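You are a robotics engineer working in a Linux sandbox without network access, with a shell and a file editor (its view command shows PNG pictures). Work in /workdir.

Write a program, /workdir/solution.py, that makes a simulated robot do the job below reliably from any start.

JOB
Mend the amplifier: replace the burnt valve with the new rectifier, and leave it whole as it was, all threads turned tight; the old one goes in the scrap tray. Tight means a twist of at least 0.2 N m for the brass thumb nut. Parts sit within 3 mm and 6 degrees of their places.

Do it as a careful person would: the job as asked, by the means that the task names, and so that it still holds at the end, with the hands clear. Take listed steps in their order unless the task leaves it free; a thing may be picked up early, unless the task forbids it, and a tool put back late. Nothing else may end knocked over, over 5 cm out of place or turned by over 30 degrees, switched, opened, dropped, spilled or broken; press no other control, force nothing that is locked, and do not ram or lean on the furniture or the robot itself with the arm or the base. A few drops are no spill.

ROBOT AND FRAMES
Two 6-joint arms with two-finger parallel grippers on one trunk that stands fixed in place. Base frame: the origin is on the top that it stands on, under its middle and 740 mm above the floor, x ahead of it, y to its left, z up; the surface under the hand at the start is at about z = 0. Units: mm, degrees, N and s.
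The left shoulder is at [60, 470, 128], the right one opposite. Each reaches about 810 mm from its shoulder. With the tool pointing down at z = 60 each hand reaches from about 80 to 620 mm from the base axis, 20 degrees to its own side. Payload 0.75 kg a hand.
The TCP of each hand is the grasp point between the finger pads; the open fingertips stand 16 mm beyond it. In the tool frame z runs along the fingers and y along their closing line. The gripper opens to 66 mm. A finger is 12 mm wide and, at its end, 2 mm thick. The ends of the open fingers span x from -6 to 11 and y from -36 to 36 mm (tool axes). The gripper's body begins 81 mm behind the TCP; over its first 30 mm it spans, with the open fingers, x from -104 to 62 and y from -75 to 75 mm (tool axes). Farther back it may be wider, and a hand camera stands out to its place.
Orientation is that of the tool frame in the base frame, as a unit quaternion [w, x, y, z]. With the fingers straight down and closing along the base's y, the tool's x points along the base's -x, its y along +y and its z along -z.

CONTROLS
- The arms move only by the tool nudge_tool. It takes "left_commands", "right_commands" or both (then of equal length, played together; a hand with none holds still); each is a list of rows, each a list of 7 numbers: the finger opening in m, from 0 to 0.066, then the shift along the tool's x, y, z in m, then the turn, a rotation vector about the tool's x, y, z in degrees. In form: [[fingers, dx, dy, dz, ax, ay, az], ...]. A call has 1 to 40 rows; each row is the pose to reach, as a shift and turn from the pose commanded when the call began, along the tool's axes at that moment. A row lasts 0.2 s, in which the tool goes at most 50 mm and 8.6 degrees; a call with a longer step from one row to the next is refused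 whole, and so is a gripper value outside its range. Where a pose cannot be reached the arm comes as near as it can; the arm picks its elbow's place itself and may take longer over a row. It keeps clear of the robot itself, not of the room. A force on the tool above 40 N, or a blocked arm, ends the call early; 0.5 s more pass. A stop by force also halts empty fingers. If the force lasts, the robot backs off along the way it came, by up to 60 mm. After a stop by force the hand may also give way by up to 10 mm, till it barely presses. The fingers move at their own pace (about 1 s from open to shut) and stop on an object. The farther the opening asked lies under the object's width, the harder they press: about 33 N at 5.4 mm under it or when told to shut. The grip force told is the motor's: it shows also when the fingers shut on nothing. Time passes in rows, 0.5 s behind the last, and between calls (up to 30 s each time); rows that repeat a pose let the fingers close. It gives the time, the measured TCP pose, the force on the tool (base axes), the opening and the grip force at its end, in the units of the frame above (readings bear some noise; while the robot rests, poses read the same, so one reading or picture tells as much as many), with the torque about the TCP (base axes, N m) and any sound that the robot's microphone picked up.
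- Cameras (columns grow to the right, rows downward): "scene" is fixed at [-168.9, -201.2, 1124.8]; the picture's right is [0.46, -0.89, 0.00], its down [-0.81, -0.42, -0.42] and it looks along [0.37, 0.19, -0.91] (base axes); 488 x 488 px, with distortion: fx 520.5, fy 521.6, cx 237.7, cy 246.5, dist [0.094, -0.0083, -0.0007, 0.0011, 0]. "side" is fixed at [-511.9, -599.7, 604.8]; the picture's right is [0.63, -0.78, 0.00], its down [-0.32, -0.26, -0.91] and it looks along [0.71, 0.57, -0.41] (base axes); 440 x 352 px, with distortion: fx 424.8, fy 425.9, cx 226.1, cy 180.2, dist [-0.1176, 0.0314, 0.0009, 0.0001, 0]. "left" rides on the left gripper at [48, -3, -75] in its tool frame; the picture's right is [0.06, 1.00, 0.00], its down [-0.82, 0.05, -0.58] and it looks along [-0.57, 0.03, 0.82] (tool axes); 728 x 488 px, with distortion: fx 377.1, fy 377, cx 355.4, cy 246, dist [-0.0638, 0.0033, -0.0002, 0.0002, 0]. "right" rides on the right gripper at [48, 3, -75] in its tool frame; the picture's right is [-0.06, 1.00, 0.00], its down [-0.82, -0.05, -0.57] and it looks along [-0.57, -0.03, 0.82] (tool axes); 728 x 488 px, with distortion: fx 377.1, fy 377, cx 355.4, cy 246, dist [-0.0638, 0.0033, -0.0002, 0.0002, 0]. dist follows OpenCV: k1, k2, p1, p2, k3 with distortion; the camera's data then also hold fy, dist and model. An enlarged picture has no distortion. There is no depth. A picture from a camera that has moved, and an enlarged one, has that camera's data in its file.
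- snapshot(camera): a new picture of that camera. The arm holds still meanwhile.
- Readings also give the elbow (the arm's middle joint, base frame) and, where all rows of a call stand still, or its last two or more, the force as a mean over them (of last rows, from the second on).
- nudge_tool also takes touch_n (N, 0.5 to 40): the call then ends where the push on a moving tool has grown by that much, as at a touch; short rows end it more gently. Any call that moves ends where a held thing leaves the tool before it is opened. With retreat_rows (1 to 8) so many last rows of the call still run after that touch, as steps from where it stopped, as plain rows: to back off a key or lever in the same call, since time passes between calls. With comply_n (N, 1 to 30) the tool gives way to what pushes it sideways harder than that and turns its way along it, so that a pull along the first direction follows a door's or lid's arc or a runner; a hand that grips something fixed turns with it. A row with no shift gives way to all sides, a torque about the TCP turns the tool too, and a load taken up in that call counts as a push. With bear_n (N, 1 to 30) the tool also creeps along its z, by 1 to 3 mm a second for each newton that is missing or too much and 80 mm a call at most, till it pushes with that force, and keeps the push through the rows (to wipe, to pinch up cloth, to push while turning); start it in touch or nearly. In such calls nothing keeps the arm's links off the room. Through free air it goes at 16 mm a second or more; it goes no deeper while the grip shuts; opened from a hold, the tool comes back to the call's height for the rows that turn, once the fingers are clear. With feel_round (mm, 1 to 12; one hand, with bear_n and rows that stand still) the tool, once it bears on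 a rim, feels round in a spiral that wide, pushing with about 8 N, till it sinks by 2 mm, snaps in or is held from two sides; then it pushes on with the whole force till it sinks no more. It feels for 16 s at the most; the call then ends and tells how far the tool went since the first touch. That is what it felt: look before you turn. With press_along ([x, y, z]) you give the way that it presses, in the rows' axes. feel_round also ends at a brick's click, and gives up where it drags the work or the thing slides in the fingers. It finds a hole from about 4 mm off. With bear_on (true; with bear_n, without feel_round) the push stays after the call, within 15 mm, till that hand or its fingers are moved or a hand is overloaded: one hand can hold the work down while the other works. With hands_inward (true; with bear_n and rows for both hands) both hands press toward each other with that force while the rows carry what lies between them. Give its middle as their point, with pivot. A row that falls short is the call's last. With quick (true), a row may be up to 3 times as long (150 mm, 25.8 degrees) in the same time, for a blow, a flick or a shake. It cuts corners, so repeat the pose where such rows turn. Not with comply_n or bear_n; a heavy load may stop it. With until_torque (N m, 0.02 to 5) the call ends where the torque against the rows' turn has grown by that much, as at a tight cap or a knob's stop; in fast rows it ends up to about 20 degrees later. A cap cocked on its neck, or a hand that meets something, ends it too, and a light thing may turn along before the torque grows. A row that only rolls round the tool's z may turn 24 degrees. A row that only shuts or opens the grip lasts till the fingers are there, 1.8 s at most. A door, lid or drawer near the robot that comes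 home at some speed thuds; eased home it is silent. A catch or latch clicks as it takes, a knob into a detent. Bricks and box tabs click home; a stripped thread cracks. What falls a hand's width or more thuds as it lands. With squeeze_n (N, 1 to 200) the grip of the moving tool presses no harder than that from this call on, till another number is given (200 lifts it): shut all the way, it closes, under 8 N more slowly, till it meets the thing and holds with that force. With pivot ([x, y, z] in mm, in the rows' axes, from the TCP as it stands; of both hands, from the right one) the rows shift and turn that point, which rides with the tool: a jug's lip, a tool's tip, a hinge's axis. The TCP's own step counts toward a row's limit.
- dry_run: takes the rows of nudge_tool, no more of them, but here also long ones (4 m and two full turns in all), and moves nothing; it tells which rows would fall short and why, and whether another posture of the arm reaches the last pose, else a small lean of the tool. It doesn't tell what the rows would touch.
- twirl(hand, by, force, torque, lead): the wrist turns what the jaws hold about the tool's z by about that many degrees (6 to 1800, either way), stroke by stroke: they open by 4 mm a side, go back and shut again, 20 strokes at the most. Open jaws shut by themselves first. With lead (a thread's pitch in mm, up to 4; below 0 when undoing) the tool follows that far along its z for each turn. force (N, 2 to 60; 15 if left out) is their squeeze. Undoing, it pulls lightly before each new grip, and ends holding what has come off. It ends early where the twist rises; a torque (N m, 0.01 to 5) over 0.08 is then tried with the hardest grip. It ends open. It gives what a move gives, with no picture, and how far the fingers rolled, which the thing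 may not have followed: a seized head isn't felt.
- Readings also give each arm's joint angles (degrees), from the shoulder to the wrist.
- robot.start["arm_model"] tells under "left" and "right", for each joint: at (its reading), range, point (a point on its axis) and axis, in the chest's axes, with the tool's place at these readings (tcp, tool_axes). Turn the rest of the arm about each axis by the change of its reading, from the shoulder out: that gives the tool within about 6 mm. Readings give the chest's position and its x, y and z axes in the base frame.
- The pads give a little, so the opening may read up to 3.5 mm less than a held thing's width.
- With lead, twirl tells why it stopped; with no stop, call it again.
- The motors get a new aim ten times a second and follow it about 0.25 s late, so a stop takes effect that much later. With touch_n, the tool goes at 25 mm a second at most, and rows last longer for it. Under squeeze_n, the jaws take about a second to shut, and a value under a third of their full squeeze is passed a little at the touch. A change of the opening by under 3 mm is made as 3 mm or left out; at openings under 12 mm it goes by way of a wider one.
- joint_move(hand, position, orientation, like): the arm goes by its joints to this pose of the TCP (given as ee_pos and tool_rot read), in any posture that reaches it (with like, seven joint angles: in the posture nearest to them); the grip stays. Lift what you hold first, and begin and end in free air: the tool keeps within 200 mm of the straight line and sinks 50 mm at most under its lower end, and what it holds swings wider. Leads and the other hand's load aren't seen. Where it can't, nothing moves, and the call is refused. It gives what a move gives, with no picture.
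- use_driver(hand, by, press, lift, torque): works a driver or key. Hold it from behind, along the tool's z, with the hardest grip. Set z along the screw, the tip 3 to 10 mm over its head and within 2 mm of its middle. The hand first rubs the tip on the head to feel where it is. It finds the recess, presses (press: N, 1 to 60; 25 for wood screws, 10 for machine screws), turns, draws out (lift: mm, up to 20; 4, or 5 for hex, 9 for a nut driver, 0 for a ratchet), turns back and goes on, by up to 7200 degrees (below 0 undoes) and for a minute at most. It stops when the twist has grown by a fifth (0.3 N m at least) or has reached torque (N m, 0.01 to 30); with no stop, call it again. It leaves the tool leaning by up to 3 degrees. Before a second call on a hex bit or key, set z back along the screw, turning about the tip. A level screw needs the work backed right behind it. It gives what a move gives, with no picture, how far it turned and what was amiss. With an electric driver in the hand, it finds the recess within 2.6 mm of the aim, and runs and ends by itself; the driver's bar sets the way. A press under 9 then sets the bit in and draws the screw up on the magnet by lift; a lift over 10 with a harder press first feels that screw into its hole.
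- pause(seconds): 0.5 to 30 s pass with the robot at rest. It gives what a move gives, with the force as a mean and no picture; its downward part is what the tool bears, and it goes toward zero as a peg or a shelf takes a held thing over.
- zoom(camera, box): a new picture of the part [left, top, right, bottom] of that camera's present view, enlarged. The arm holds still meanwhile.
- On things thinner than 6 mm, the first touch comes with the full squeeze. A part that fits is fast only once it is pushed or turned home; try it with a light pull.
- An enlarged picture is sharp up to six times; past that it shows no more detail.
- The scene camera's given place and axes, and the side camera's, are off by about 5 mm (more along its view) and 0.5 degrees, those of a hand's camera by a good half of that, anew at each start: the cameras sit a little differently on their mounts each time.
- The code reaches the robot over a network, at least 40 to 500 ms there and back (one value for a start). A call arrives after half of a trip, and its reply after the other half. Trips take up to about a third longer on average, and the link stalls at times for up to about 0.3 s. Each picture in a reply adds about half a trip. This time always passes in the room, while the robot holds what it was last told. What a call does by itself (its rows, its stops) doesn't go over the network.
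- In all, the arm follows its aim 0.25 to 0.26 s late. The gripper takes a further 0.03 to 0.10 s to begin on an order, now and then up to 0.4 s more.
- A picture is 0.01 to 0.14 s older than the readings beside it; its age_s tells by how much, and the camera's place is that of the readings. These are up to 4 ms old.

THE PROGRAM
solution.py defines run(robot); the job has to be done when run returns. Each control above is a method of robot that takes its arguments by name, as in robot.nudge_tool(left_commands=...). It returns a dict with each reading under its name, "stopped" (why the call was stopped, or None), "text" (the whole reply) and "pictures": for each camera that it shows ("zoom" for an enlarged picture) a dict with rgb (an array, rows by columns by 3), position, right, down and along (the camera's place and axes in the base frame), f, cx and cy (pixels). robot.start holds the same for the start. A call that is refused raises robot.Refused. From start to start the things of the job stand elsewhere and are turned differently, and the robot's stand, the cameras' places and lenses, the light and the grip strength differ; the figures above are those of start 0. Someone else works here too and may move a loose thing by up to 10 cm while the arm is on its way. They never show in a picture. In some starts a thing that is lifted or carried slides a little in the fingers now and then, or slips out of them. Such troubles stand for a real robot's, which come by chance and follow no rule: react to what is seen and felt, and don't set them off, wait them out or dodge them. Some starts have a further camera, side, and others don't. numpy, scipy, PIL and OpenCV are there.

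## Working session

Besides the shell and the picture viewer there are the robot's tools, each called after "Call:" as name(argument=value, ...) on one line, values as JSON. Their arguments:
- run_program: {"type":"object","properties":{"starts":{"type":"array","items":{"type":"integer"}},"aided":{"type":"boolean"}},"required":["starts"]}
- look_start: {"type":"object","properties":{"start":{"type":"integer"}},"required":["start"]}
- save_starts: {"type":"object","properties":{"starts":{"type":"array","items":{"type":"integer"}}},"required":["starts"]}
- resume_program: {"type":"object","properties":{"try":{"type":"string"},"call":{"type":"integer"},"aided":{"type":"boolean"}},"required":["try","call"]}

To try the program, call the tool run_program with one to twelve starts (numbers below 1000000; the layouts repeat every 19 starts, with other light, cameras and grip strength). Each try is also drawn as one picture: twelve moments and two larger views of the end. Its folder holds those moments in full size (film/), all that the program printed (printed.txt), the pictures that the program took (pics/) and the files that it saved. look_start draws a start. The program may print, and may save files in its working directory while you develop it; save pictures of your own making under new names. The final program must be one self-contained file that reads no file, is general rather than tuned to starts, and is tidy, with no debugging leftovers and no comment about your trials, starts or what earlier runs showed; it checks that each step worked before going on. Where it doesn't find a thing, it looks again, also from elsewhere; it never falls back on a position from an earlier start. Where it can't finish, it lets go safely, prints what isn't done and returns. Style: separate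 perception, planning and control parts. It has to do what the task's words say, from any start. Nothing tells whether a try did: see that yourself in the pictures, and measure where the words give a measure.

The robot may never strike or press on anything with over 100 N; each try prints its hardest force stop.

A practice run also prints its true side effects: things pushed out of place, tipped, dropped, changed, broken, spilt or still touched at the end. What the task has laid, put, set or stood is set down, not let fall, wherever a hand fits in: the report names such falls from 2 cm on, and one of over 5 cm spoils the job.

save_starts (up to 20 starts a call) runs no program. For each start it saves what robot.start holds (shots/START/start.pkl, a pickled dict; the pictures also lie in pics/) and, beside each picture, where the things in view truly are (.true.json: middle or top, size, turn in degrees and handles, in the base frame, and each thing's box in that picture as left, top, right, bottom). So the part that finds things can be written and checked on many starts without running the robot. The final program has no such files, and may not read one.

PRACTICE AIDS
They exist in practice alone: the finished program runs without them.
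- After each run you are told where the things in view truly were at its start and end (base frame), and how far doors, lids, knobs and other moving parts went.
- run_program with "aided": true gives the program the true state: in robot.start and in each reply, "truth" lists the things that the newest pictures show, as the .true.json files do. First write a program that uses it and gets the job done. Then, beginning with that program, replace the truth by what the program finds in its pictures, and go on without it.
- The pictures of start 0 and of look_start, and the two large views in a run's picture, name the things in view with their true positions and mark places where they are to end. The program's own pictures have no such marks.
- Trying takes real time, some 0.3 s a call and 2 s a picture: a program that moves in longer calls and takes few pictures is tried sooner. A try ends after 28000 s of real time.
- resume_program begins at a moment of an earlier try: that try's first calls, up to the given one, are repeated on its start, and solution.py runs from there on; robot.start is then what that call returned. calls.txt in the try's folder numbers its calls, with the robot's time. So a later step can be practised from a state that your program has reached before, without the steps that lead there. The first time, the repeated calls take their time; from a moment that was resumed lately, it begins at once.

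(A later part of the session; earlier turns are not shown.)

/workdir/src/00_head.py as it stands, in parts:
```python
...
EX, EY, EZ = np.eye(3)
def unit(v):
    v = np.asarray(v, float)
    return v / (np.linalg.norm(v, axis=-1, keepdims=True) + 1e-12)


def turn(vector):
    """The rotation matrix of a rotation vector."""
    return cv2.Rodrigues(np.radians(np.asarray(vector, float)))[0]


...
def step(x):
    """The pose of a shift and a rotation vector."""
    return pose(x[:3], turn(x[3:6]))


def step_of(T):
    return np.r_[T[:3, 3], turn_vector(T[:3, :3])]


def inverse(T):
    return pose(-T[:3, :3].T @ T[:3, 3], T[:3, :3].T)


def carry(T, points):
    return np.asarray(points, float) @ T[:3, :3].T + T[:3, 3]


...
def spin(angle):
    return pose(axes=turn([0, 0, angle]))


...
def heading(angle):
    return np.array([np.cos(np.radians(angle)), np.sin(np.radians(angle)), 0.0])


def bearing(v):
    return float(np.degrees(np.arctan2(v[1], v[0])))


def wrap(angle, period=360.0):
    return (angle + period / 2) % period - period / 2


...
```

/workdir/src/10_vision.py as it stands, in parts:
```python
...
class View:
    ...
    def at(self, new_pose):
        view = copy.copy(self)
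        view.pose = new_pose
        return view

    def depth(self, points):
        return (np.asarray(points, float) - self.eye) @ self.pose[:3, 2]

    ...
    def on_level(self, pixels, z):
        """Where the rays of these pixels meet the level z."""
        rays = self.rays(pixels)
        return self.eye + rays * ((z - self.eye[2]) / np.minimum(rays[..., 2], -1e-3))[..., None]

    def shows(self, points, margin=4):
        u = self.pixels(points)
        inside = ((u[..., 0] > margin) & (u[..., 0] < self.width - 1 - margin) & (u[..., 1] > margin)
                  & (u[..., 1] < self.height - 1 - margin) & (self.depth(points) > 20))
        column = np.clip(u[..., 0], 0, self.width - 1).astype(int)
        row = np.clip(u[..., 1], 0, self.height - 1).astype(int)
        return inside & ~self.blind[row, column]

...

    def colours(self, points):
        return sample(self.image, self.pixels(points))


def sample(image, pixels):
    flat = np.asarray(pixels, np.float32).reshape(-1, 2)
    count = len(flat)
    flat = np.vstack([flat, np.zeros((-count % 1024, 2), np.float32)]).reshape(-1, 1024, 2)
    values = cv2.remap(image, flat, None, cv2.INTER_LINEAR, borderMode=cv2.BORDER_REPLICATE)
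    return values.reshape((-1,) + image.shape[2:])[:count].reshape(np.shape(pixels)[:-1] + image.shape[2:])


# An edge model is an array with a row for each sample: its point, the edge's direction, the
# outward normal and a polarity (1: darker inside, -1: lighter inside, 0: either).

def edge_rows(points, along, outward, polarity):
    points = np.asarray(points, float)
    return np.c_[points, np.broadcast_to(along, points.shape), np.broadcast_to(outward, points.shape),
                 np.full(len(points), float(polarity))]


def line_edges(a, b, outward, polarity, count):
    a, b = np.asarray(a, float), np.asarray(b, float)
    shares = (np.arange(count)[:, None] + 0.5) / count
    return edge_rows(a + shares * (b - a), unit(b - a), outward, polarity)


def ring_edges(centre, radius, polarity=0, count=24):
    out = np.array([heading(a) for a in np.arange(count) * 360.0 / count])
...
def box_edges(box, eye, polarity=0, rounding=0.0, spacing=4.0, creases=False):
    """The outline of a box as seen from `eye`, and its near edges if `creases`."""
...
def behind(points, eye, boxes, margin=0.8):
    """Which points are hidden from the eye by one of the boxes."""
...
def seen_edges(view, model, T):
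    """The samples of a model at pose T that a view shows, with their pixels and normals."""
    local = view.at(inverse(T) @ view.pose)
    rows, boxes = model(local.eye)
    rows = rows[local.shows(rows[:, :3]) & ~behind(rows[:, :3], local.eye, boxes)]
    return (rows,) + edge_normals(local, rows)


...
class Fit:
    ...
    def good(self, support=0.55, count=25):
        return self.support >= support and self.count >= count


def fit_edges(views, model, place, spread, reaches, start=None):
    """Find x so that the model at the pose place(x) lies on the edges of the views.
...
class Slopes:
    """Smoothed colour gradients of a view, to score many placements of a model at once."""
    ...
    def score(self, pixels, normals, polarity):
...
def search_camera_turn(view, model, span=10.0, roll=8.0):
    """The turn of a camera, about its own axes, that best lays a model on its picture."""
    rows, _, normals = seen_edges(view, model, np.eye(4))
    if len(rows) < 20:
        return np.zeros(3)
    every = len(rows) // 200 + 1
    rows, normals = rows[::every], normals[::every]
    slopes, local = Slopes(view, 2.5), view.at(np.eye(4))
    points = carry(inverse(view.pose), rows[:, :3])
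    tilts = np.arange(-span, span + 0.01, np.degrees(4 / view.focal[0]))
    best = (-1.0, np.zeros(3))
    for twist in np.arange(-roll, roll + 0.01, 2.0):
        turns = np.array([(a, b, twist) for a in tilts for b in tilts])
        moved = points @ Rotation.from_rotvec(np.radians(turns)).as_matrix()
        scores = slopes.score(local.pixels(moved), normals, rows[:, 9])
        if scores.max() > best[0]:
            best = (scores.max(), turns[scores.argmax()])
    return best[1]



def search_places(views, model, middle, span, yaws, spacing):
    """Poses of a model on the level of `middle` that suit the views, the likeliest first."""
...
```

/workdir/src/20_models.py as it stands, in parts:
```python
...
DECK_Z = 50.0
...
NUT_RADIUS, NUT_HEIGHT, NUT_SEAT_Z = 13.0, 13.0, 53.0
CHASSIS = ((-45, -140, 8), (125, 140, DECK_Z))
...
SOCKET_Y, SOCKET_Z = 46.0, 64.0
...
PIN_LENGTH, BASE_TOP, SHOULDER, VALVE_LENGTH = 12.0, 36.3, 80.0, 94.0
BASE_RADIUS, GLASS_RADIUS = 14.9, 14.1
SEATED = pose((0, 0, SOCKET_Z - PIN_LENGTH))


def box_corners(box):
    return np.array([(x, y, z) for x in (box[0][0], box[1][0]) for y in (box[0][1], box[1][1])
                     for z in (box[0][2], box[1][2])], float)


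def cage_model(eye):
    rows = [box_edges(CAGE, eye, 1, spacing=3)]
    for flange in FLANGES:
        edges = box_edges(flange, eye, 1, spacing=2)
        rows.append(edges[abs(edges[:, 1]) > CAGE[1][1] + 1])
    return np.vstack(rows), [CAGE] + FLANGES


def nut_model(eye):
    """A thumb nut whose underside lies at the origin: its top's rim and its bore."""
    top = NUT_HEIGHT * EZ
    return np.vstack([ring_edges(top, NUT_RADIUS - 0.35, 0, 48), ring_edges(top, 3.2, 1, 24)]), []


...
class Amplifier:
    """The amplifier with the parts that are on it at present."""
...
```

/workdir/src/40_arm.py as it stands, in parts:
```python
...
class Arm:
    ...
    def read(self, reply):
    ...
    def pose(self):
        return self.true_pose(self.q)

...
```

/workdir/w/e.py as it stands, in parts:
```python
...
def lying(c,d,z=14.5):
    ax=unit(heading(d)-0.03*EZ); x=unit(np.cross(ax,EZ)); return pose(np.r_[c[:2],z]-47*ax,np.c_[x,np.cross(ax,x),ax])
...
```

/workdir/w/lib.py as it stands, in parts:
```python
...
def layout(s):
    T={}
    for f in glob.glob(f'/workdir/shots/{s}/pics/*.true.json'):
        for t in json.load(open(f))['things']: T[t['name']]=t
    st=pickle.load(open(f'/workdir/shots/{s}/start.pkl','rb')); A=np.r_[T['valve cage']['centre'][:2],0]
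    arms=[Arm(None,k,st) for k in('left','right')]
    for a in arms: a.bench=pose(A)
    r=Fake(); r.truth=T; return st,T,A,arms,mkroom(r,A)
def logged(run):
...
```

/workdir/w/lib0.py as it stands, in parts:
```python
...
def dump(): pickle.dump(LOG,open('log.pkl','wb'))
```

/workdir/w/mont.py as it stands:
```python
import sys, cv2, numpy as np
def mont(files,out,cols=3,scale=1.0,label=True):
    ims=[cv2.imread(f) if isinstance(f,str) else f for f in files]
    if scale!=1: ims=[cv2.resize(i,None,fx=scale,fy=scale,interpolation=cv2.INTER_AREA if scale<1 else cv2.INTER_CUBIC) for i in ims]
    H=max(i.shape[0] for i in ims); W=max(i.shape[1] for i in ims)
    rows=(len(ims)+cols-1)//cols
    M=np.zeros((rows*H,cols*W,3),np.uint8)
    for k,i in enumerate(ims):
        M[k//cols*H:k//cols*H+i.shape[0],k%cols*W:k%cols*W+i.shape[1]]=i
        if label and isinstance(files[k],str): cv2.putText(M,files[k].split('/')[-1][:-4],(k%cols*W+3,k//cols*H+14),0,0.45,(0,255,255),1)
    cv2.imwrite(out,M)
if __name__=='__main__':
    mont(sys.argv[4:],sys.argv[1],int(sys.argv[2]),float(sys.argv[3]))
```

```bash
cd /workdir; for r in 018 019 020 021; do echo "=== $r"; awk '/^def run\(robot\)/{f=1} f' runs/${r}_start0/solution.py | cut -c1-260; done; ls runs
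```

```text
=== 018
def run(robot):
    robot=Spy(robot); A,amp,arms,C,room,rest=load7(robot); L,R=arms; a=R
    travel(L,hand_pose([-110,310,150],-55,20),room); sight(L,amp)
    K=pose([-250,-198,-50])@spin(-1); grip=hand_pose([0,0,143],90,0)
    travel(a,K@shifted(grip,[0,-40,90]),room,opening=66); v=log('far',a,sight(a,amp))
    f=fit_edges([v],cage_model,lambda x:K@step(x),[8,8,3,.7,.7,4],(30,20,12,8,5,3,2)); K=K@step(f.x); print(f.support,f.count,step_of(K),np.sqrt(np.diag(f.cov)))
    a.move(K@shifted(grip,[0,0,40]),pace=15); a.settle(K@shifted(grip,[0,0,38]),within=0.6); v=log('near',a,a.look())
    f=fit_edges([v],cage_model,lambda x:K@step(x),[3,3,2,.3,.3,1],(12,8,5,3,2)); K=K@step(f.x); print(f.support,f.count,step_of(K),np.sqrt(np.diag(f.cov)))
    a.move(K@grip,pace=6); print(a.settle(K@grip,within=0.5)); a.grip(0,200); show(a,'grip'); G=inverse(a.pose)@K
    G=fit_held(a,log('grip',a,a.look()),cage_model,G,[2,2,2,1,.5,1.5],(14,8,5,3,2))
    room.take('cage'); a.move(shifted(a.pose,30*EZ),pace=10); show(a,'lifted'); G=fit_held(a,log('lifted',a,a.look()),cage_model,G,[2,2,2,1,1,1.5],(14,8,5,3,2))
    print(tr(robot,'valve cage'),carry(a.pose@G,[0,0,103])+A,step_of(a.pose@G))
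    load=carry(G,np.vstack([box_points(b,26) for b in[CAGE]+FLANGES])); T=inverse(G)
    travel(a,shifted(T,112*EZ),room,load); log('above',a,sight(a,amp)); G=fit_held(a,a.last_view.at(a.pose@a.mount),cage_model,G,[2,2,2,1,1,1.5],(14,8,5,3,2)); T=inverse(G)
    def st(tag): print(robot.n,tag,step_of(a.pose@G),a.force,a.torque,extra(a))
    tip=carry(G,[0,0,50]); a.settle(shifted(T,108*EZ),tip,within=1); st('top')
    a.move(shifted(T,18*EZ),pace=8); st('low'); log('low',a,sight(a,amp)); a.settle(shifted(T,17*EZ),tip,within=0.4,twist=0.3); st('settled')
    v=log('obs',L,sight(L,amp)); z=log('zoom',L,L.look_closely([0,112,62],35)); K=a.pose@G
    f=fit_edges([v,z],cage_model,lambda x:K@step(x),[3,3,2,1,1,1],(14,8,5,3,2)); print('observer',f.support,f.x,step_of(K@step(f.x)),tr(robot,'valve cage'))
    a.G=G; save('s12',(A,amp,arms,C,room,rest),robot)
    for z in(13,10,7,4,1,-1,-3):
        a.move(shifted(T,z*EZ),pace=2); st(z)
    log('zoom',L,L.look_closely([0,112,62],35)); L.look(); print(tr(robot,'valve cage'))
    a.grip(0,3); st('light'); a.grip(66,200); st('open'); a.move(shifted(a.pose,45*EZ),pace=12); amp.caged=True; log('after',a,sight(a,amp)); print(tr(robot,'valve cage'))
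    room.put('cage',np.eye(4),[CAGE]+FLANGES); travel(L,rest['left'],room)
    travel(a,hand_pose([0,-150,130],90,0),room); log('stud',a,sight(a,amp)); log('zoom',a,a.look_closely([0,-112,58],22))
    save('s13',(A,amp,arms,C,room,rest),robot)
=== 019
def run(robot):
    robot=Spy(robot); A,amp,arms,C,room,rest=load7(robot); L,R=arms; a=R
    travel(L,hand_pose([-110,270,150],-55,20),room); sight(L,amp)
    K=pose([-250,-198,-50])@spin(-1); grip=hand_pose([0,0,143],90,0)
    travel(a,K@shifted(grip,[0,-40,90]),room,opening=66); v=log('far',a,sight(a,amp))
    f=fit_edges([v],cage_model,lambda x:K@step(x),[8,8,3,.7,.7,4],(30,20,12,8,5,3,2)); K=K@step(f.x); print(f.support,f.count,step_of(K),np.sqrt(np.diag(f.cov)))
    a.move(K@shifted(grip,[0,0,40]),pace=15); a.settle(K@shifted(grip,[0,0,38]),within=0.6); v=log('near',a,a.look())
    f=fit_edges([v],cage_model,lambda x:K@step(x),[3,3,2,.3,.3,1],(12,8,5,3,2)); K=K@step(f.x); print(f.support,f.count,step_of(K),np.sqrt(np.diag(f.cov)))
    a.move(K@grip,pace=6); print(a.settle(K@grip,within=0.5)); a.grip(0,200); show(a,'grip'); G=inverse(a.pose)@K
    G=fit_held(a,log('grip',a,a.look()),cage_model,G,[2,2,2,1,.5,1.5],(14,8,5,3,2))
    room.take('cage'); a.move(shifted(a.pose,30*EZ),pace=10); show(a,'lifted'); G=fit_held(a,log('lifted',a,a.look()),cage_model,G,[2,2,2,1,1,1.5],(14,8,5,3,2))
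    print(tr(robot,'valve cage'),carry(a.pose@G,[0,0,103])+A,step_of(a.pose@G))
    load=carry(G,np.vstack([box_points(b,26) for b in[CAGE]+FLANGES])); T=inverse(G)
    travel(a,shifted(T,112*EZ),room,load); log('above',a,sight(a,amp)); G=fit_held(a,a.last_view.at(a.pose@a.mount),cage_model,G,[2,2,2,1,1,1.5],(14,8,5,3,2)); T=inverse(G)
    def st(tag): print(robot.n,tag,step_of(a.pose@G),a.force,a.torque,extra(a))
    tip=carry(G,[0,0,50]); a.settle(shifted(T,108*EZ),tip,within=1); st('top')
    a.move(shifted(T,18*EZ),pace=8); st('low'); log('low',a,sight(a,amp)); a.settle(shifted(T,17*EZ),tip,within=0.4,twist=0.3); st('settled')
    v=log('obs',L,sight(L,amp)); z=log('zoom',L,L.look_closely([0,112,62],35)); K=a.pose@G
    f=fit_edges([v,z],cage_model,lambda x:K@step(x),[3,3,2,1,1,1],(14,8,5,3,2)); print('observer',f.support,f.x,step_of(K@step(f.x)),tr(robot,'valve cage'))
    a.G=G; save('s12',(A,amp,arms,C,room,rest),robot)
    for z in(13,10,7,4,1,-1,-3):
        a.move(shifted(T,z*EZ),pace=2); st(z)
    log('zoom',L,L.look_closely([0,112,62],35)); L.look(); print(tr(robot,'valve cage'))
    a.grip(0,3); st('light'); a.grip(66,200); st('open'); a.move(shifted(a.pose,45*EZ),pace=12); amp.caged=True; log('after',a,sight(a,amp)); print(tr(robot,'valve cage'))
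    room.put('cage',np.eye(4),[CAGE]+FLANGES); travel(L,rest['left'],room)
    travel(a,hand_pose([0,-150,130],90,0),room); log('stud',a,sight(a,amp)); log('zoom',a,a.look_closely([0,-112,58],22))
    save('s13',(A,amp,arms,C,room,rest),robot)
=== 020
def run(robot):
    robot=Spy(robot); A,amp,arms,C,room,rest=load7(robot); L,R=arms; a=R; e=-1
    N=pose([-19,-215,0]); room.take('nuts'); f0=90
    travel(a,hand_pose([-19,-215,75],f0),room,opening=44); v=log('nut',a,sight(a,amp))
    f=fit_edges([v],nut_model,lambda x:N@step(x),[5,5,1.5,.01,.01,.01],(20,12,8,5,3,2)); N=N@step(f.x); print(f.support,N[:3,3])
    T=hand_pose(N[:3,3]+19.5*EZ,f0); a.move(shifted(T,16*EZ),pace=12); a.settle(shifted(T,16*EZ),within=.6); a.move(T,pace=5); show(a,'at'); a.grip(0,200); show(a,'grip'); G=inverse(a.pose)@N
    a.move(shifted(T,40*EZ)); a.look(); G=fit_held(a,log('zoom',a,a.look_closely(carry(a.pose@G,[0,0,13]),22)),nut_model,G,[2,1,1.5,1,3,.01],(30,20,12,8,5)); print(step_of(G))
    G=pose(G[:3,3],hand_pose([0,0,0],0)[:3,:3].T)
    def at(z,d): return pose([0,e*112,z])@spin(f0+d)@inverse(G)
    def st(tag): V=a.pose@G; print(robot.n,tag,V[:3,3],V[:2,2]*57.3,'yaw %.1f'%(bearing(V[:3,0])-f0),a.force,a.torque,a.width,a.grip_force,extra(a))
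    travel(a,at(85,15),room); log('over',a,sight(a,amp)); a.move(at(67,15),pace=6); log('over',a,sight(a,amp)); a.settle(at(66,15),G[:3,3],within=.3,twist=2); st('ready')
    save('s14',(A,amp,arms,C,room,rest),robot)
    print(a.touch_down(at(59,15),4.5,5)); st('down'); a.look(); print(tr(robot,'nut-1'))
    for k in range(4):
        rollrows(a,[(19,10,0),(19,20,0),(19,30,0),(19,30,0)]); st('turned')
        if k==0: a.relax()
        rollrows(a,[(31,0,0),(31,-15,0),(31,-30,0)]); st('back'); a.look(); z=log('zoom',a,a.look_closely([0,e*112,68],22)); print(tr(robot,'nut-1'))
        rollrows(a,[(19,0,0)]); st('shut')
    rollrows(a,[(31,0,0)])
    s=[(19,0,0),(19,15,0),(19,30,0),(19,30,0),(31,30,0),(31,15,0),(31,0,0)]
    for k in range(9):
        z=59-0.5*k-.4; T=hand_pose([0,e*112,z+19],f0+15); d=difference(T,a.pose)
        if abs(d[:3]).max()>1.6 or abs(d[5])>3: a.settle(T,within=1.0,twist=2)
        rollrows(a,s*5+s[:4],until_torque=0.25); st('strokes'); print(a.stopped); rollrows(a,[(31,0,0),(31,-15,0),(31,-30,0)])
        a.look(); v=log('zoom',a,a.look_closely([0,e*112,68],22)); N=pose([0,e*112,z-.5])
        f=fit_edges([v],nut_model,lambda x:N@step(x),[1,1,2,.01,.01,.01],(20,12,8,5)); print('  nut',f.support,(N@step(f.x))[:3,3],tr(robot,'nut-1'))
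    save('s15',(A,amp,arms,C,room,rest),robot)
=== 021
def run(robot):
    robot=Spy(robot); A,amp,arms,C,room,rest=load7(robot); L,R=arms; a=R; e=-1
    def st(tag): print(robot.n,tag,'roll %.2f'%a.q[5],'face %.1f'%bearing(-a.pose[:3,0]),'Tz %.2f'%a.torque[2],a.width,a.grip_force,a.stopped or '',extra(a) or '')
    for k in range(20):
        st('start'); rollrows(a,[(19,r,0) for r in(0,5,10,15,20,25,30,30)],until_torque=0.15); st('stroke')
        if a.stopped or a.torque[2]>0.25: break
        rollrows(a,[(31,0,0),(31,-15,0),(31,-30,0)])
    a.look(); print(tr(robot,'nut-1'))
    save('s16',(A,amp,arms,C,room,rest),robot)
    for j in range(3):
        a.relax(); a.grip(31); a.settle(hand_pose([0,-112,72.5],105),within=1,twist=2); a.grip(0); st('regrip')
        for k in range(15):
            rollrows(a,[(0,2,0)]); st('step')
        a.look(); print(tr(robot,'nut-1'))
    a.relax(); a.grip(40); a.move(shifted(a.pose,30*EZ))
002_start0
003_start0
004_start0
005_start14
005_start7
006_start0
007_start0
008_start0
009_start0
010_start0
011_start0
012_start0
013_start0
014_start0
015_start0
016_start0
017_start0
018_start0
019_start0
020_start0
021_start0
022_start1
022_start11
022_start13
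022_start14
022_start16
022_start2
022_start3
022_start4
022_start5
022_start6
022_start7
022_start9
```

```bash
cd /workdir; ls runs/014_start0/pics/*.png runs/015_start0/pics/*.png runs/016_start0/pics/*.png | grep -v 000_ | wc -l; python3 w/mont.py w/m1.png 4 0.55 $(ls runs/014_start0/pics/*.png runs/015_start0/pics/*.png | grep -v 000_ | tail -28)
```

```text
54
```

View /workdir/w/m1.png

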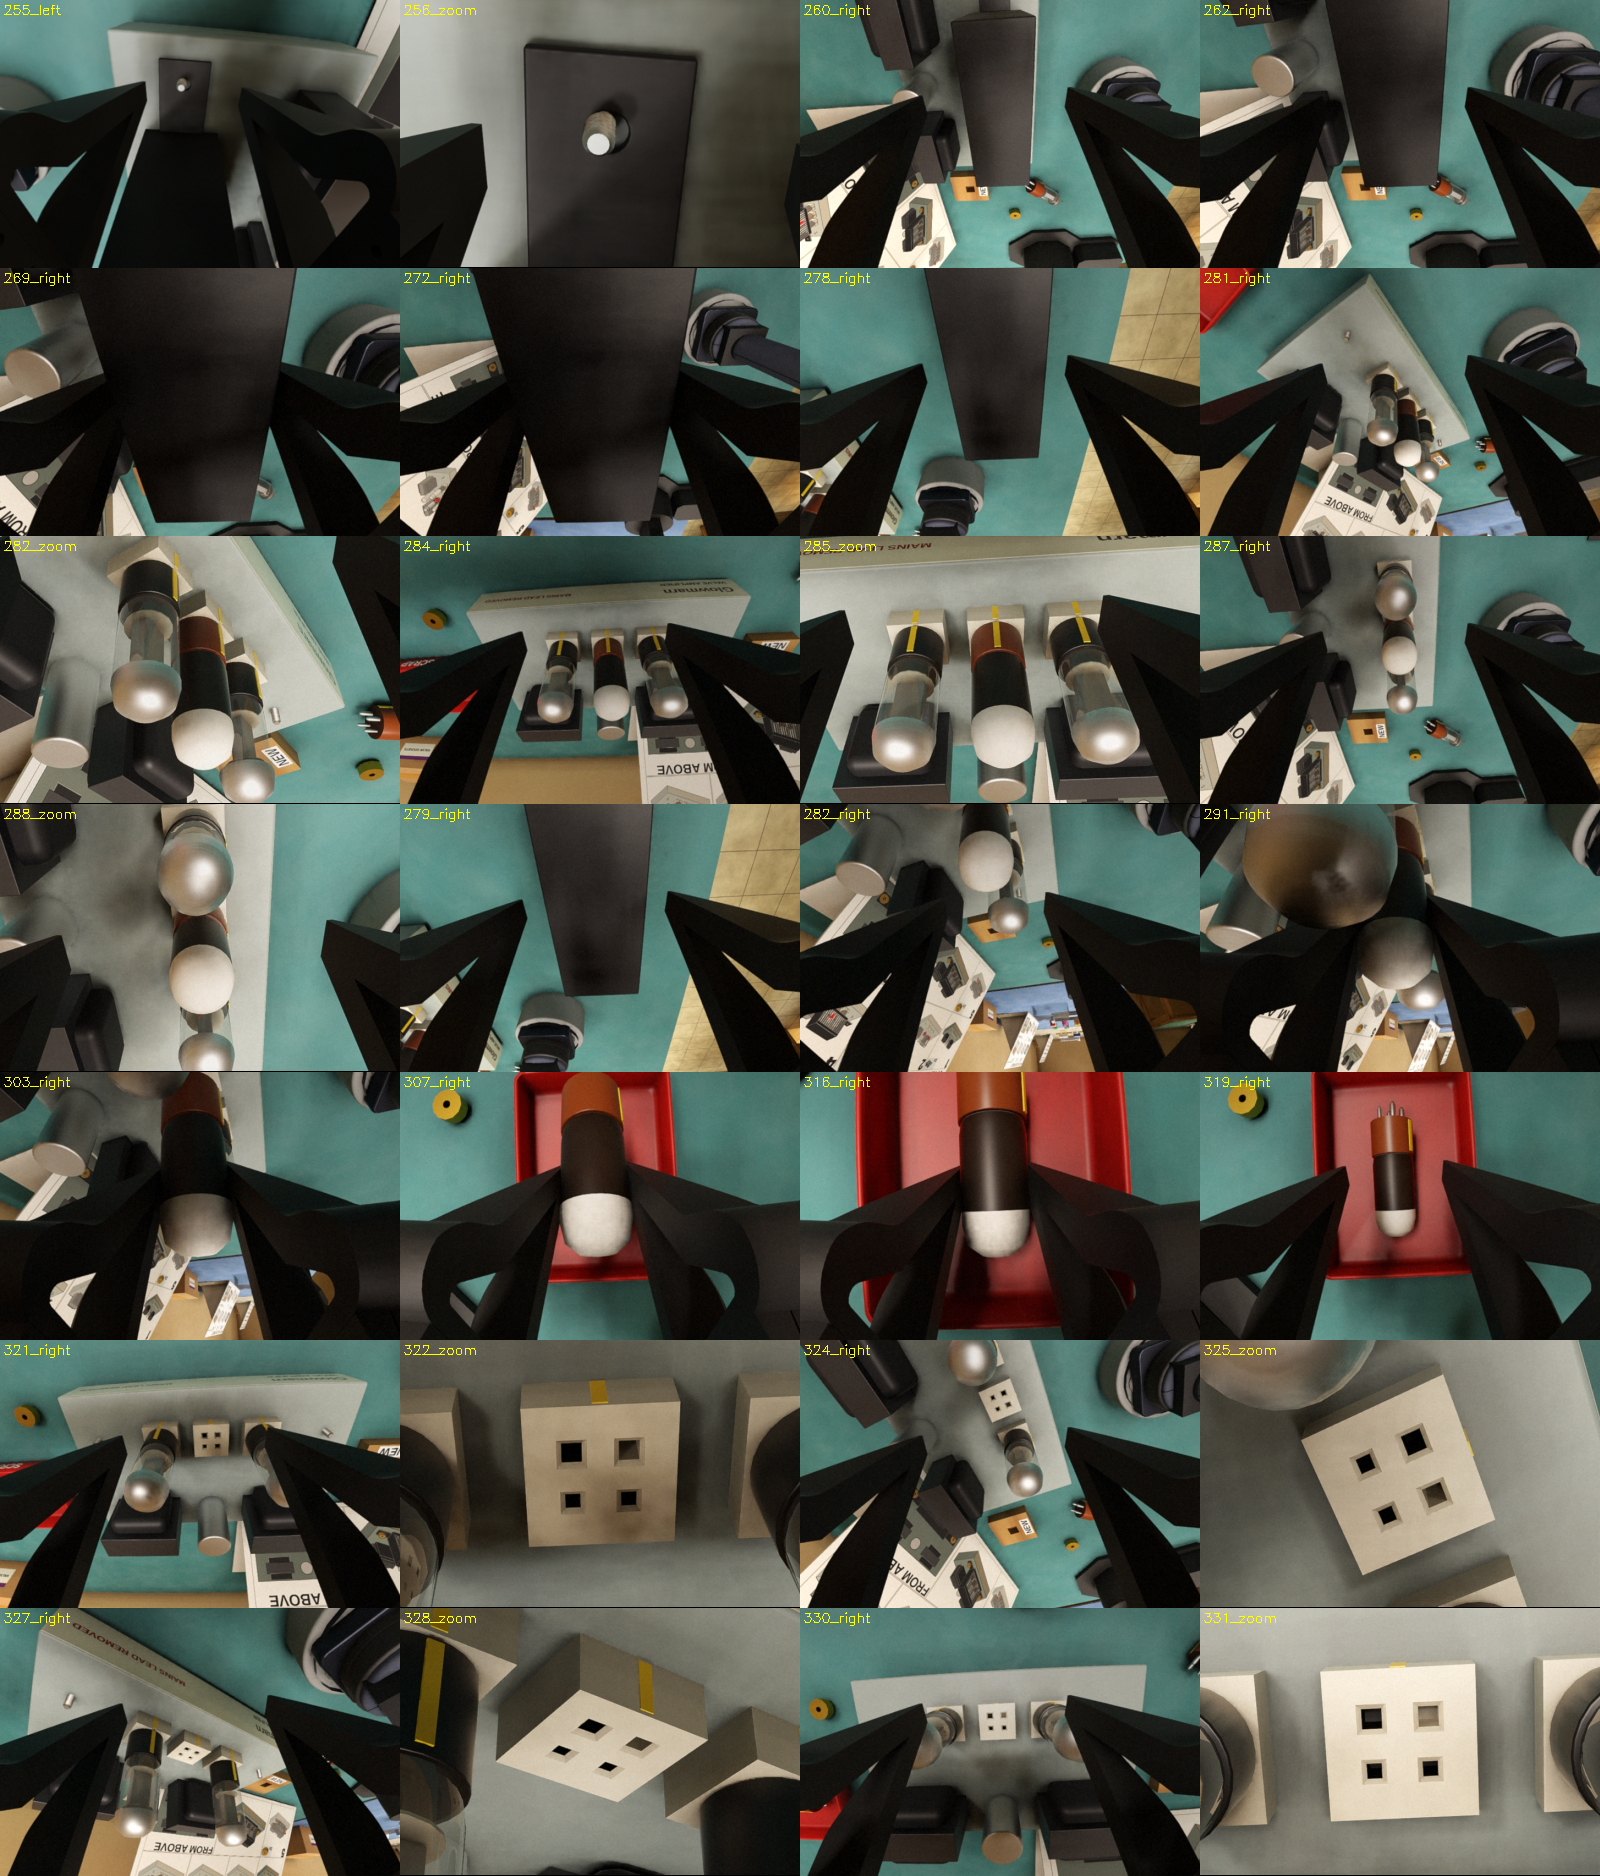

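```bash
cd /workdir; cat > w/t.py <<'E'
exec(open('/workdir/w/lib.py').read())
S=[1,2,3,4,5,6,7,9,11,13,14,16]
D={}
for s in S:
    st,T,A,arms,room=layout(s); D[s]=(T,A,logged(f'022_start{s}'))
pickle.dump(0,open('/tmp/x','wb'))
def ch(c): 
    c=np.asarray(c); return c
for s in S:
    T,A,vs=D[s]
    r=T['rectifier']; V=lying(np.array(r['centre'])-A,r['yaw']-90)
    P={'mat':[(-90,30,0),(-100,250,0),(-60,-250,0),(0,-220,0)],'base':[carry(V,[0,0,24])+8*EZ],'glass':[carry(V,[0,0,58])+8*EZ],'tray':[(100,-280,4)],'stand':[(90,250,18),(90,210,18)],'nut':[(8,112,66),(8,-112,66)],'deck':[(45,125,50),(45,-125,50)],'cage':[(0,0,156)]}
    print('start',s)
    for hand,sel in(('L',vs[:5]),('R',vs[5:])):
        out=hand
        for k,ps in P.items():
            cs=[]
            for v in sel:
                for p in ps:
                    p=np.array([p],float)
                    if v.shows(p)[0] and not behind(p,v.eye,Amplifier()(v.eye)[1])[0] and v.depth(p)[0]<480: cs.append(v.colours(p)[0])
            if cs: out+=' %s %s'%(k,np.median(cs,0).astype(int))
        print('  ',out)
E
python3 w/t.py
```

```text
start 1
   L mat [ 96 144 127] base [192 137 105] glass [185 180 157] stand [205 159  92] nut [253 223 100] deck [175 174 153] cage [83 77 68]
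   R mat [ 75 119 105] tray [210  63  50] nut [225 200 128] deck [169 170 155] cage [72 66 59]
start 2
   L mat [39 47 39] base [151  71  30] glass [141 142 128] stand [213 174 108] nut [216 189  74] deck [171 182 168] cage [70 68 63]
   R mat [77 99 88] tray [181  46  36] nut [210 183 108] deck [159 156 140] cage [65 58 51]
start 3
   L mat [ 80 129 121] base [124  66  44] glass [118 116 106] stand [194 154  97] nut [231 204  92] deck [162 170 160] cage [68 65 63]
   R mat [ 82 135 123] tray [219  58  47] nut [238 208 118] deck [155 156 145] cage [66 62 57]
start 4
   L mat [102 134 123] base [163  82  44] glass [179 175 158] stand [222 182 112] nut [226 196  87] deck [202 208 191] cage [84 79 70]
   R mat [ 99 134 117] tray [225  69  55] nut [247 225 123] deck [170 171 150] cage [86 80 70]
start 5
   L mat [104 161 144] base [235 189 158] glass [170 170 149] stand [223 191 113] nut [234 208  96] deck [202 212 195] cage [92 89 79]
   R mat [103 150 129] tray [207  67  52] nut [228 210 132] deck [189 190 168] cage [87 81 67]
start 6
   L mat [ 82 127 112] base [192 159 137] glass [124 119  99] stand [194 154  91] nut [238 210  86] deck [162 166 150] cage [71 67 60]
   R mat [ 78 122 107] tray [202  51  37] nut [222 193 102] deck [158 160 141] cage [66 60 51]
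start 7
   L mat [ 88 133 117] base [152  85  55] glass [133 124 103] stand [198 150  86] nut [194 158  58] deck [174 177 158] cage [71 64 57]
   R mat [ 83 134 122] tray [206  52  40] nut [218 185  53] deck [114 117  99] cage [66 62 55]
start 9
   L mat [ 98 149 133] base [162  81  42] glass [187 183 164] stand [230 181  98] nut [224 190  71] deck [184 190 172] cage [81 77 68]
   R mat [ 78 122 108] tray [172  53  43] nut [205 191 121] deck [158 160 145] cage [73 68 59]
start 11
   L mat [112 154 140] base [184 101  62] glass [199 187 171] stand [223 172 103] nut [245 225 134] deck [197 191 173] cage [98 88 79]
   R mat [ 95 148 136] tray [219  71  58] nut [243 224 157] deck [193 198 183] cage [99 95 88]
start 13
   L mat [104 155 143] base [211 148 114] glass [253 248 234] stand [224 173  98] nut [246 232 104] deck [180 181 163] cage [87 80 73]
   R mat [ 97 153 139] glass [131 140 123] tray [228  67  54] nut [227 204 119] deck [161 163 144] cage [76 69 61]
start 14
   L mat [40 45 37] base [141  65  36] glass [171 171 157] stand [198 151  84] nut [216 180  64] deck [170 175 162] cage [71 69 64]
   R mat [ 96 138 125] tray [209  63  50] nut [251 231 144] deck [175 182 165] cage [80 78 72]
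start 16
   L mat [ 80 122 104] base [157 110  84] glass [130 123 100] stand [196 153  90] nut [224 192  72] deck [171 171 151] cage [73 66 57]
   R mat [ 82 128 106] tray [192  60  45] nut [235 213 130] deck [177 178 153] cage [81 72 60]
```

```bash
cd /workdir; python3 - <<'E'
import re
s=open('src/10_vision.py').read()
s=s.replace('''    def colours(self, points):
        return sample(self.image, self.pixels(points))
''','''    def colours(self, points):
        return sample(self.image, self.pixels(points))

    def mask(self, *colours):
        """The pixels that have one of these colours: ranges of hue, saturation and value."""
        hue, saturation, value = cv2.split(cv2.cvtColor(cv2.blur(self.image, (3, 3)) / 255, cv2.COLOR_RGB2HSV))
        mask = np.zeros(hue.shape, bool)
        for (h0, h1), (s0, s1), (v0, v1) in colours:
            mask |= (((hue - h0) % 360 <= h1 - h0) & (saturation >= s0) & (saturation <= s1)
                     & (value >= v0) & (value <= v1))
        return mask & ~self.blind

    def painted(self, *colours):
        """The view in black and white: white where it has one of these colours."""
        view = copy.copy(self)
        view.image = cv2.blur(np.dstack([self.mask(*colours).astype(np.float32) * 255] * 3), (3, 3))
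        return view

    def patches(self, colours, z, areas):
        """The middles, on the level z, of the patches of these colours whose size in mm2 is within `areas`."""
        mask = cv2.morphologyEx(self.mask(*colours).astype(np.uint8), cv2.MORPH_CLOSE, np.ones((5, 5), np.uint8))
        _, _, stats, middles = cv2.connectedComponentsWithStats(mask)
        if len(middles) < 2:
            return []
        points = self.on_level(middles[1:], z)
        sizes = stats[1:, cv2.CC_STAT_AREA] * (self.depth(points) / self.focal[0]) ** 2
        return list(points[(sizes > areas[0]) & (sizes < areas[1]) & (self.depth(points) < 620)])
''')
s=s.replace('''    return best[1]



def search''','''    return best[1]


def search''')
open('src/10_vision.py','w').write(s)

s=open('src/20_models.py').read()
s=s.replace('''SEATED = pose((0, 0, SOCKET_Z - PIN_LENGTH))
''','''SEATED = pose((0, 0, SOCKET_Z - PIN_LENGTH))

TRAY, TRAY_FLOOR = ((-55, -75, 0), (55, 75, 30)), 4.0
STAND = ((-35, -35, 0), (35, 35, 18))
# The leaflet's frame has its origin in the middle of its foot; its face leans back.
LEAFLET, LEAFLET_LEAN = ((0, -210, 0), (120, 210, 300)), pose(axes=turn([0, 28, 0]))

# Colours as ranges of hue, saturation and value.
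MAT = (130, 205), (0.16, 1), (0.06, 1)
RED = (-14, 13), (0.45, 1), (0.12, 1)
BROWN = (9, 31), (0.38, 1), (0.12, 1)
WOOD = (24, 46), (0.33, 1), (0.2, 1)
BRASS = (36, 66), (0.4, 1), (0.15, 1)
GLARE = (0, 360), (0, 1), (0.96, 1)
PAPER = (0, 110), (0, 0.3), (0.4, 1)
BLACK = (-60, 110), (0, 0.45), (0, 0.45)
''')
s=s.replace('''def nut_model(eye):''','''def box_model(box):
    """A box that is lighter than what is around it."""
    return lambda eye: (box_edges(box, eye, -1), [])


def leaflet_model(eye):
    half = LEAFLET[1][1]
    rows = [line_edges((0, -half, 0), (0, half, 0), -EX, -1, 60)]
    for end in (-1, 1):
        rows.append(line_edges((0, end * half, 0), carry(LEAFLET_LEAN, (0, end * half, 170)), end * EY, -1, 24))
    return np.vstack(rows), []


def nut_model(eye):''')
open('src/20_models.py','w').write(s)

s=open('src/30_find.py').read()
s=s.rstrip()+'''


def ground(point):
    """The height of what a thing at this place would lie on."""
    (x0, y0, _), (x1, y1, _) = CHASSIS
    return DECK_Z if x0 < point[0] < x1 and y0 < point[1] < y1 else 0.0


def refit(views, model, guess, spread, reach=20):
    """The pose near a guess that lays the model on the views, and its fit."""
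    reaches = [r for r in (30, 20, 12, 8, 5, 3, 2) if r <= reach]
    fit = fit_edges(views, model, lambda x: guess @ step(x), np.maximum(spread, 0.01), reaches)
    return guess @ step(fit.x), fit


def find_outline(views, model, middle, span, yaws, count):
    """The pose of a model that stands on the level of `middle` within `span` of it, or None."""
    found = [refit(views, model, guess, [10, 10, 2, 0.5, 0.5, 6], 12)
             for guess in itertools.islice(search_places(views, model, middle, span, yaws, 8), 3)]
    found = [(fit.count, T) for T, fit in found if fit.good(0.7, count)]
    return max(found, key=lambda pair: pair[0])[1] if found else None


def find_box(view, colour, box):
    """The pose of a box of one colour that stands on the mat, or None."""
    size = np.subtract(box[1], box[0])
    for middle in view.patches([colour], size[2] / 2, np.array([0.4, 1.9]) * size[0] * size[1]):
        T = find_outline([view.painted(colour)], box_model(box), middle * [1, 1, 0], (size[1] / 4,) * 2,
                         np.arange(-90.0, 90, 6), 0.3 * (size[0] + size[1]))
        if T is not None:
            return T
    return None


def find_leaflet(views):
    return find_outline([view.painted(PAPER) for view in views], leaflet_model, np.array([200.0, 250, 0]),
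                        (130, 260), np.arange(-30.0, 31, 3), 50)


def lying_valve(base, direction):
    """The pose of a valve that lies with the middle of its base there and its dome toward a bearing."""
    axis = unit(heading(direction) - 0.03 * EZ)
    side = unit(np.cross(axis, EZ))
    return pose(base - axis * (PIN_LENGTH + BASE_TOP) / 2, np.c_[side, np.cross(axis, side), axis])


def is_burnt(view, valve):
    """Whether the valve's glass is black."""
    local = view.at(inverse(valve) @ view.pose)
    points = np.array([heading(bearing(local.eye) + a) * GLASS_RADIUS + z * EZ
                       for a in range(-50, 51, 10) for z in range(44, 68, 3)])
    return np.median(local.colours(points).max(-1)) < 0.5 * np.median(view.image[~view.blind].max(-1))


def find_valve(view, burnt):
    """The pose of a valve with a brown base that lies or stands loose, or None."""
    slopes, on_mat, found = Slopes(view, 2.0), view.mask(MAT).astype(np.float32), []
    core = np.linspace(BASE_TOP + 4, VALVE_LENGTH - 6, 12)[:, None] * EZ

    def merit(T):
        rows, pixels, normals = seen_edges(view, valve_model, T)
        if len(rows) < 50:
            return -1.0
        return slopes.score(pixels, normals, rows[:, 9]) - sample(on_mat, view.pixels(carry(T, core))).mean()

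    for level in (0.0, DECK_Z):
        for base in view.patches([BROWN], level + BASE_RADIUS, (150, 1300)):
            if ground(base) != level:
                continue
            upright = view.on_level(view.pixels(base), level + 24) - 24 * EZ
            guesses = sorted((lying_valve(base, d) for d in range(0, 360, 6)), key=merit)[-4:] + [pose(upright)]
            for guess in guesses:
                lying = guess[2, 2] < 0.5
                T, fit = refit([view], valve_model, guess, [6, 1.5, 6, 0.5, 8, 0] if lying else [6, 6, 1.5, 0.5, 0.5, 0], 8)
                if fit.good(0.45, 35) and is_burnt(view, T) == burnt:
                    found.append((fit.support + merit(T), T))
    found = [pair for pair in found if pair[0] > 0.7]
    return max(found, key=lambda pair: pair[0])[1] if found else None


def find_nuts(view):
    """The poses of the thumb nuts that lie flat in the view."""
    nuts = []
    for level in (0.0, DECK_Z):
        for top in view.patches([BRASS, GLARE], level + 0.8 * NUT_HEIGHT, (250, 1100)):
            if ground(top) == level:
                T, fit = refit([view], nut_model, pose((top[0], top[1], level)), [4, 4, 4, 0, 0, 0], 8)
                if fit.good(0.6, 36):
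                    nuts.append(T)
    return nuts
'''
open('src/30_find.py','w').write(s)
E
cat > w/t.py <<'E'
exec(open('/workdir/w/lib.py').read())
S=[1,2,3,4,5,6,7,9,11,13,14,16]
for s in S:
    st,T,A,arms,room=layout(s); vs=logged(f'022_start{s}')
    r=T['rectifier']; c=np.array(r['centre'])-A
    print('start',s,'rect',c,r['yaw']-90)
    t=T['leaflet']; Lf=pose(np.array(t['centre'])*[1,1,0]-A)@spin(t['yaw']+90)@pose((-96,0,0))
    for i,v in enumerate(vs):
        t0=time.time(); V=find_valve(v,False); t1=time.time(); Tr=find_box(v,RED,TRAY); t2=time.time(); St=find_box(v,WOOD,STAND); t3=time.time(); N=find_nuts(v)
        o=' %d %.1f %.1f %.1f'%(i,t1-t0,t2-t1,t3-t2)
        if V is not None: o+=' V %s %.0f up%.1f'%((carry(V,[0,0,47])-c).round(0),wrap(bearing(V[:3,2])-r['yaw']+90),V[2,2])
        if Tr is not None: o+=' T %s'%(step_of(Tr)[[0,1,5]]-[100,-280,0]).round(0)
        if St is not None: o+=' S %s'%(step_of(St)[[0,1,5]]-[70,230,0]).round(0)
        o+=' N '+' '.join(str(n[:3,3].round(0)) for n in N)
        print(o)
    t0=time.time(); L=find_leaflet([vs[0],vs[3]]); print(' leaflet %.1f'%(time.time()-t0),None if L is None else step_of(inverse(Lf)@L).round(0))
E
python3 w/t.py
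```

```text
start 1 rect [-141.  111.   14.] -5.0
 0 0.1 0.4 0.0 T [ 2. -6.  0.] N [ -0. 112.  53.]
 1 1.6 0.0 0.2 V [ 0. -0. -0.] 5 up-0.0 N [  0. 111.  52.]
 2 0.9 0.0 0.2 V [ 0. -0.  0.] 4 up-0.0 S [  3.  -2. -90.] N 
 3 1.5 0.0 0.2 V [607. 258.  -0.] 105 up-0.0 S [  0.   0. -90.] N [ -0. 112.  52.]
 4 2.2 0.0 0.2 V [816. 115.   0.] 4 up-0.0 N 
 5 0.5 0.0 0.5 V [185.  96.  -0.] -164 up-0.0 N [  -1. -111.   53.]
 6 0.4 0.3 0.0 T [ 1. -1. -0.] N [  -0. -109.   50.]
 7 0.4 0.2 0.0 N 
 leaflet 3.4 [ 1. -1.  2. -0.  0. -0.]
start 2 rect [-15. 208.  14.] -67.0
 0 0.0 0.2 0.0 T [ 2. -9.  0.] N [ -0. 112.  53.]
 1 0.5 0.0 0.0 V [ 4. -7.  1.] 3 up-0.0 N [  1. 111.  51.]
 2 0.9 0.0 0.2 V [ 1. -1. -1.] 4 up-0.0 N [  0. 110.  51.]
 3 1.3 0.0 0.2 V [568. -95.  -0.] 52 up-0.0 S [  1.   0. -90.] N [ -0. 111.  52.]
 4 0.9 0.0 0.2 V [341. 424.   1.] -114 up-0.0 N 
 5 0.8 0.0 0.2 V [ 0.  1. -1.] 4 up-0.0 N 
 6 0.5 0.3 0.0 V [ 365. -601.    1.] -117 up-0.0 T [ 1. -0.  0.] N [  -0. -111.   52.]
 7 0.4 0.2 0.0 N 
 leaflet 3.5 [ 2.  0.  2.  0. -0. -0.]
start 3 rect [ 70. 331.  14.] -154.0
 0 0.0 0.2 0.0 T [  3. -10.   1.] N [ -0. 112.  53.]
 1 0.5 0.2 0.4 V [ -6. -82.  -0.] -116 up-0.0 N [  1. 111.  51.]
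 2 0.4 0.0 0.2 N 
 3 1.3 0.0 0.2 V [-0. -0.  0.] 4 up-0.0 S [  1.   0. -90.] N [ -0. 111.  52.]
 4 1.3 0.0 0.2 V [-1.  0. -0.] 3 up-0.0 N 
 5 0.9 0.0 0.5 V [ 1.  1. -1.] 3 up-0.0 N 
 6 0.0 0.2 0.0 N [  -0. -111.   52.]
 7 0.0 0.2 0.0 N [   1. -111.   51.]
 leaflet 3.6 [1. 0. 3. 0. 0. 0.]
start 4 rect [ 88. 339.  14.] -74.0
 0 0.0 0.2 0.0 T [ 2. -8.  0.] N [ -0. 112.  52.]
 1 0.0 0.0 0.2 N [  1. 111.  51.]
 2 0.5 0.0 0.2 V [ 1.  0. -1.] 3 up-0.0 N [ 49. 228.  -0.] [  0. 110.  51.]
 3 1.0 0.0 0.2 V [1. 0. 0.] 4 up-0.0 S [  0.   0. -90.] N [ -0. 111.  51.]
 4 1.9 0.0 0.2 V [-1.  1. -0.] 4 up-0.0 N 
 5 0.9 0.0 0.4 V [ 1.  1. -1.] 4 up-0.0 N [   0. -112.   52.]
 6 0.0 0.2 0.0 N [  -0. -110.   51.]
 7 0.4 0.2 0.0 N 
 leaflet 3.5 [ 2. -2.  0.  0.  0.  0.]
start 5 rect [148. 214.  14.] 73.0
 0 0.5 0.2 0.0 V [ 1.  1. -1.] 4 up-0.0 T [ 2. -9.  0.] N [ -0. 112.  53.]
 1 0.5 0.2 0.2 V [0. 0. 1.] 4 up-0.0 N [  1. 111.  51.]
 2 0.5 0.0 0.2 V [-0.  0.  0.] 4 up-0.0 N [ -0. 110.  51.]
 3 2.3 0.0 0.2 V [ 1. -0. -0.] 4 up-0.0 S [  1.  -0. -90.] N [ -0. 111.  52.]
 4 1.4 0.0 0.2 V [ 1. -0. -1.] 4 up-0.0 N [379. 384.   3.]
 5 0.4 0.0 0.4 V [ 1.  2. -1.] 3 up-0.0 N 
 6 1.6 0.2 0.0 N [  -0. -111.   52.]
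 7 0.4 0.2 0.0 N 
 leaflet 3.6 [ 1.  0.  2. -0.  0.  0.]
start 6 rect [ 72. 331.  14.] -248.0
 0 0.4 0.2 0.0 T [ 1. -7.  0.] N [ -0. 112.  52.]
 1 0.9 0.2 0.2 V [ -8. -82.  -0.] -21 up-0.0 N [  1. 111.  51.]
 2 0.9 0.0 0.2 V [1. 0. 0.] 4 up-0.0 S [ 1. -7. -0.] N [ -0. 109.  51.]
 3 1.8 0.0 0.2 V [ 1. -0.  0.] 4 up-0.0 S [  0.   0. -90.] N [ -0. 111.  51.]
 4 2.2 0.0 0.2 V [ 0.  1. -1.] 4 up-0.0 S [ -0.   0. -90.] N [328. 437.   2.]
 5 0.9 0.0 0.4 V [ 1.  1. -1.] 4 up-0.0 N 
 6 0.4 0.2 0.0 N [  -0. -111.   53.]
 7 0.4 0.2 0.0 N [   1. -111.   52.]
 leaflet 3.6 [ 1. -0.  2.  1.  0.  0.]
start 7 rect [-22. 341.  14.] 7.0
 0 0.0 0.3 0.0 T [ 2. -9.  0.] N [ -0. 112.  54.]
 1 0.4 0.0 0.4 N [  1. 111.  51.]
 2 0.9 0.0 0.2 V [-0.  0. -0.] 5 up-0.0 N [ 49. 229.  -0.] [  0. 110.  52.]
 3 2.2 0.0 0.2 V [ 576. -329.    0.] -100 up-0.0 S [  0.   0. -90.] N [  0. 112.  53.]
 4 1.7 0.0 0.2 V [344. 292.   1.] 172 up-0.0 N 
 5 0.5 0.0 0.4 V [ 0.  2. -1.] 3 up-0.0 N [  -0. -112.   53.]
 6 0.4 0.3 0.0 N [   0. -111.   52.]
 7 0.4 0.2 0.0 N [   1. -110.   51.]
 leaflet 3.7 [ 0. -0.  4.  0.  1. -0.]
start 9 rect [159. 247.  14.] -114.0
 0 0.0 0.2 0.2 T [ 4. -6.  1.] N [ -0. 112.  52.]
 1 0.0 0.0 0.0 N [  0. 111.  52.]
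 2 0.5 0.0 0.4 V [ 4. -3. -0.] 0 up-0.0 S [ 4. -4. 89.] N [  1. 110.  51.]
 3 1.4 0.0 0.2 V [-0. -1.  1.] 4 up-0.0 S [  0.   0. -90.] N [ -0. 111.  51.]
 4 1.9 0.0 0.2 V [-1. -1. -1.] 4 up-0.0 N 
 5 0.6 0.0 0.4 V [ 2.  1. -1.] 5 up-0.0 N 
 6 0.4 0.3 0.0 N [  -0. -111.   52.]
 7 0.4 0.2 0.0 N 
 leaflet 4.1 [-0.  1.  5. -0. -0. -0.]
start 11 rect [-17. 254.  14.] -95.0
 0 0.0 0.3 0.2 T [ 1. -6.  0.] N [ -0. 112.  53.]
 1 0.5 0.3 0.2 N [  0. 111.  51.]
 2 0.9 0.0 0.2 V [ 0. -1. -1.] 4 up-0.0 S [  3.  -3. -90.] N 
 3 1.3 0.0 0.2 S [  0.   0. -90.] N [ -0. 111.  52.]
 4 2.1 0.0 0.4 V [542.  92.   0.] 11 up-0.0 N 
 5 0.4 0.0 0.6 N [   0. -112.   54.]
 6 0.5 0.2 0.0 V [ 328. -887.    1.] 94 up-0.0 T [ 2. -0.  0.] N [  -0. -112.   53.]
 7 0.0 0.2 0.0 N 
 leaflet 3.7 [ 2. -2. -0. -0.  0.  0.]
start 13 rect [-28. 249.  14.] -137.0
 0 0.0 0.3 0.0 T [ 1. -8.  0.] N [ -0. 112.  52.]
 1 0.5 0.0 0.2 V [ 79. -18.   0.] -132 up-0.0 N [  1. 111.  51.]
 2 1.0 0.0 0.4 V [-0. -1. -0.] 3 up-0.0 S [ 3. -3. -0.] N 
 3 2.3 0.0 0.2 V [ 574. -144.    0.] 121 up-0.0 S [  0.   0. -90.] N [ -0. 111.  51.]
 4 1.3 0.0 0.4 V [351. 383.   1.] -46 up-0.0 N 
 5 0.9 0.0 0.4 V [-0.  1. -1.] 7 up-0.0 N 
 6 0.8 0.3 0.0 V [ 302. -881.    1.] 137 up-0.0 T [1. 0. 0.] N [  -0. -111.   52.]
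 7 0.5 0.3 0.0 V [ 8. 10. -0.] 7 up-0.0 N [   1. -111.   51.]
 leaflet 3.8 [ 1.  1.  2.  0. -0.  0.]
start 14 rect [100. 180.  15.] 4.0
 0 0.8 0.4 0.0 V [-0.  1. -1.] 5 up-0.0 T [ 5. -5.  1.] N [ -0. 112.  52.]
 1 1.5 0.4 0.3 V [ 0.  1. -0.] 6 up-0.0 N [  1. 111.  51.]
 2 1.2 0.0 0.6 V [ 0. -5. -1.] -2 up-0.0 N [  1. 110.  51.]
 3 2.5 0.0 0.3 V [-0.  1.  1.] 5 up-0.0 S [  0.   0. -90.] N [ -0. 111.  51.]
 4 1.7 0.0 0.3 V [209. 456.   0.] 174 up-0.0 N [349. 400.   2.]
 5 1.7 0.0 0.3 N [  -0. -112.   53.]
 6 1.0 0.3 0.0 V [ 190. -811.   -0.] 177 up-0.0 N [  -0. -111.   51.]
 7 0.1 0.3 0.0 N 
 leaflet 4.7 [ 1.  2.  3.  0. -0. -0.]
start 16 rect [131. 309.  14.] -259.0
 0 0.5 0.3 0.0 T [ 3. -7.  0.] N [ -0. 112.  55.]
 1 1.0 0.0 0.3 N [  0. 112.  52.]
 2 0.6 0.0 0.2 S [ -0.   0. -90.] N 
 3 3.9 0.0 0.3 V [ 1.  0. -1.] 3 up-0.0 S [  0.   0. -90.] N [ -0. 112.  53.]
 4 2.8 0.0 0.3 V [-0.  1. -1.] 3 up-0.0 N [348. 374.   1.]
 5 1.9 0.0 0.6 V [ 2.  1. -1.] 3 up-0.0 S [ 0. -2. 89.] N [  -0. -112.   53.]
 6 0.7 0.4 0.0 N [  -0. -111.   52.]
 7 0.7 0.3 0.0 N 
 leaflet 5.5 [-0.  0.  4. -0.  0.  0.]
```

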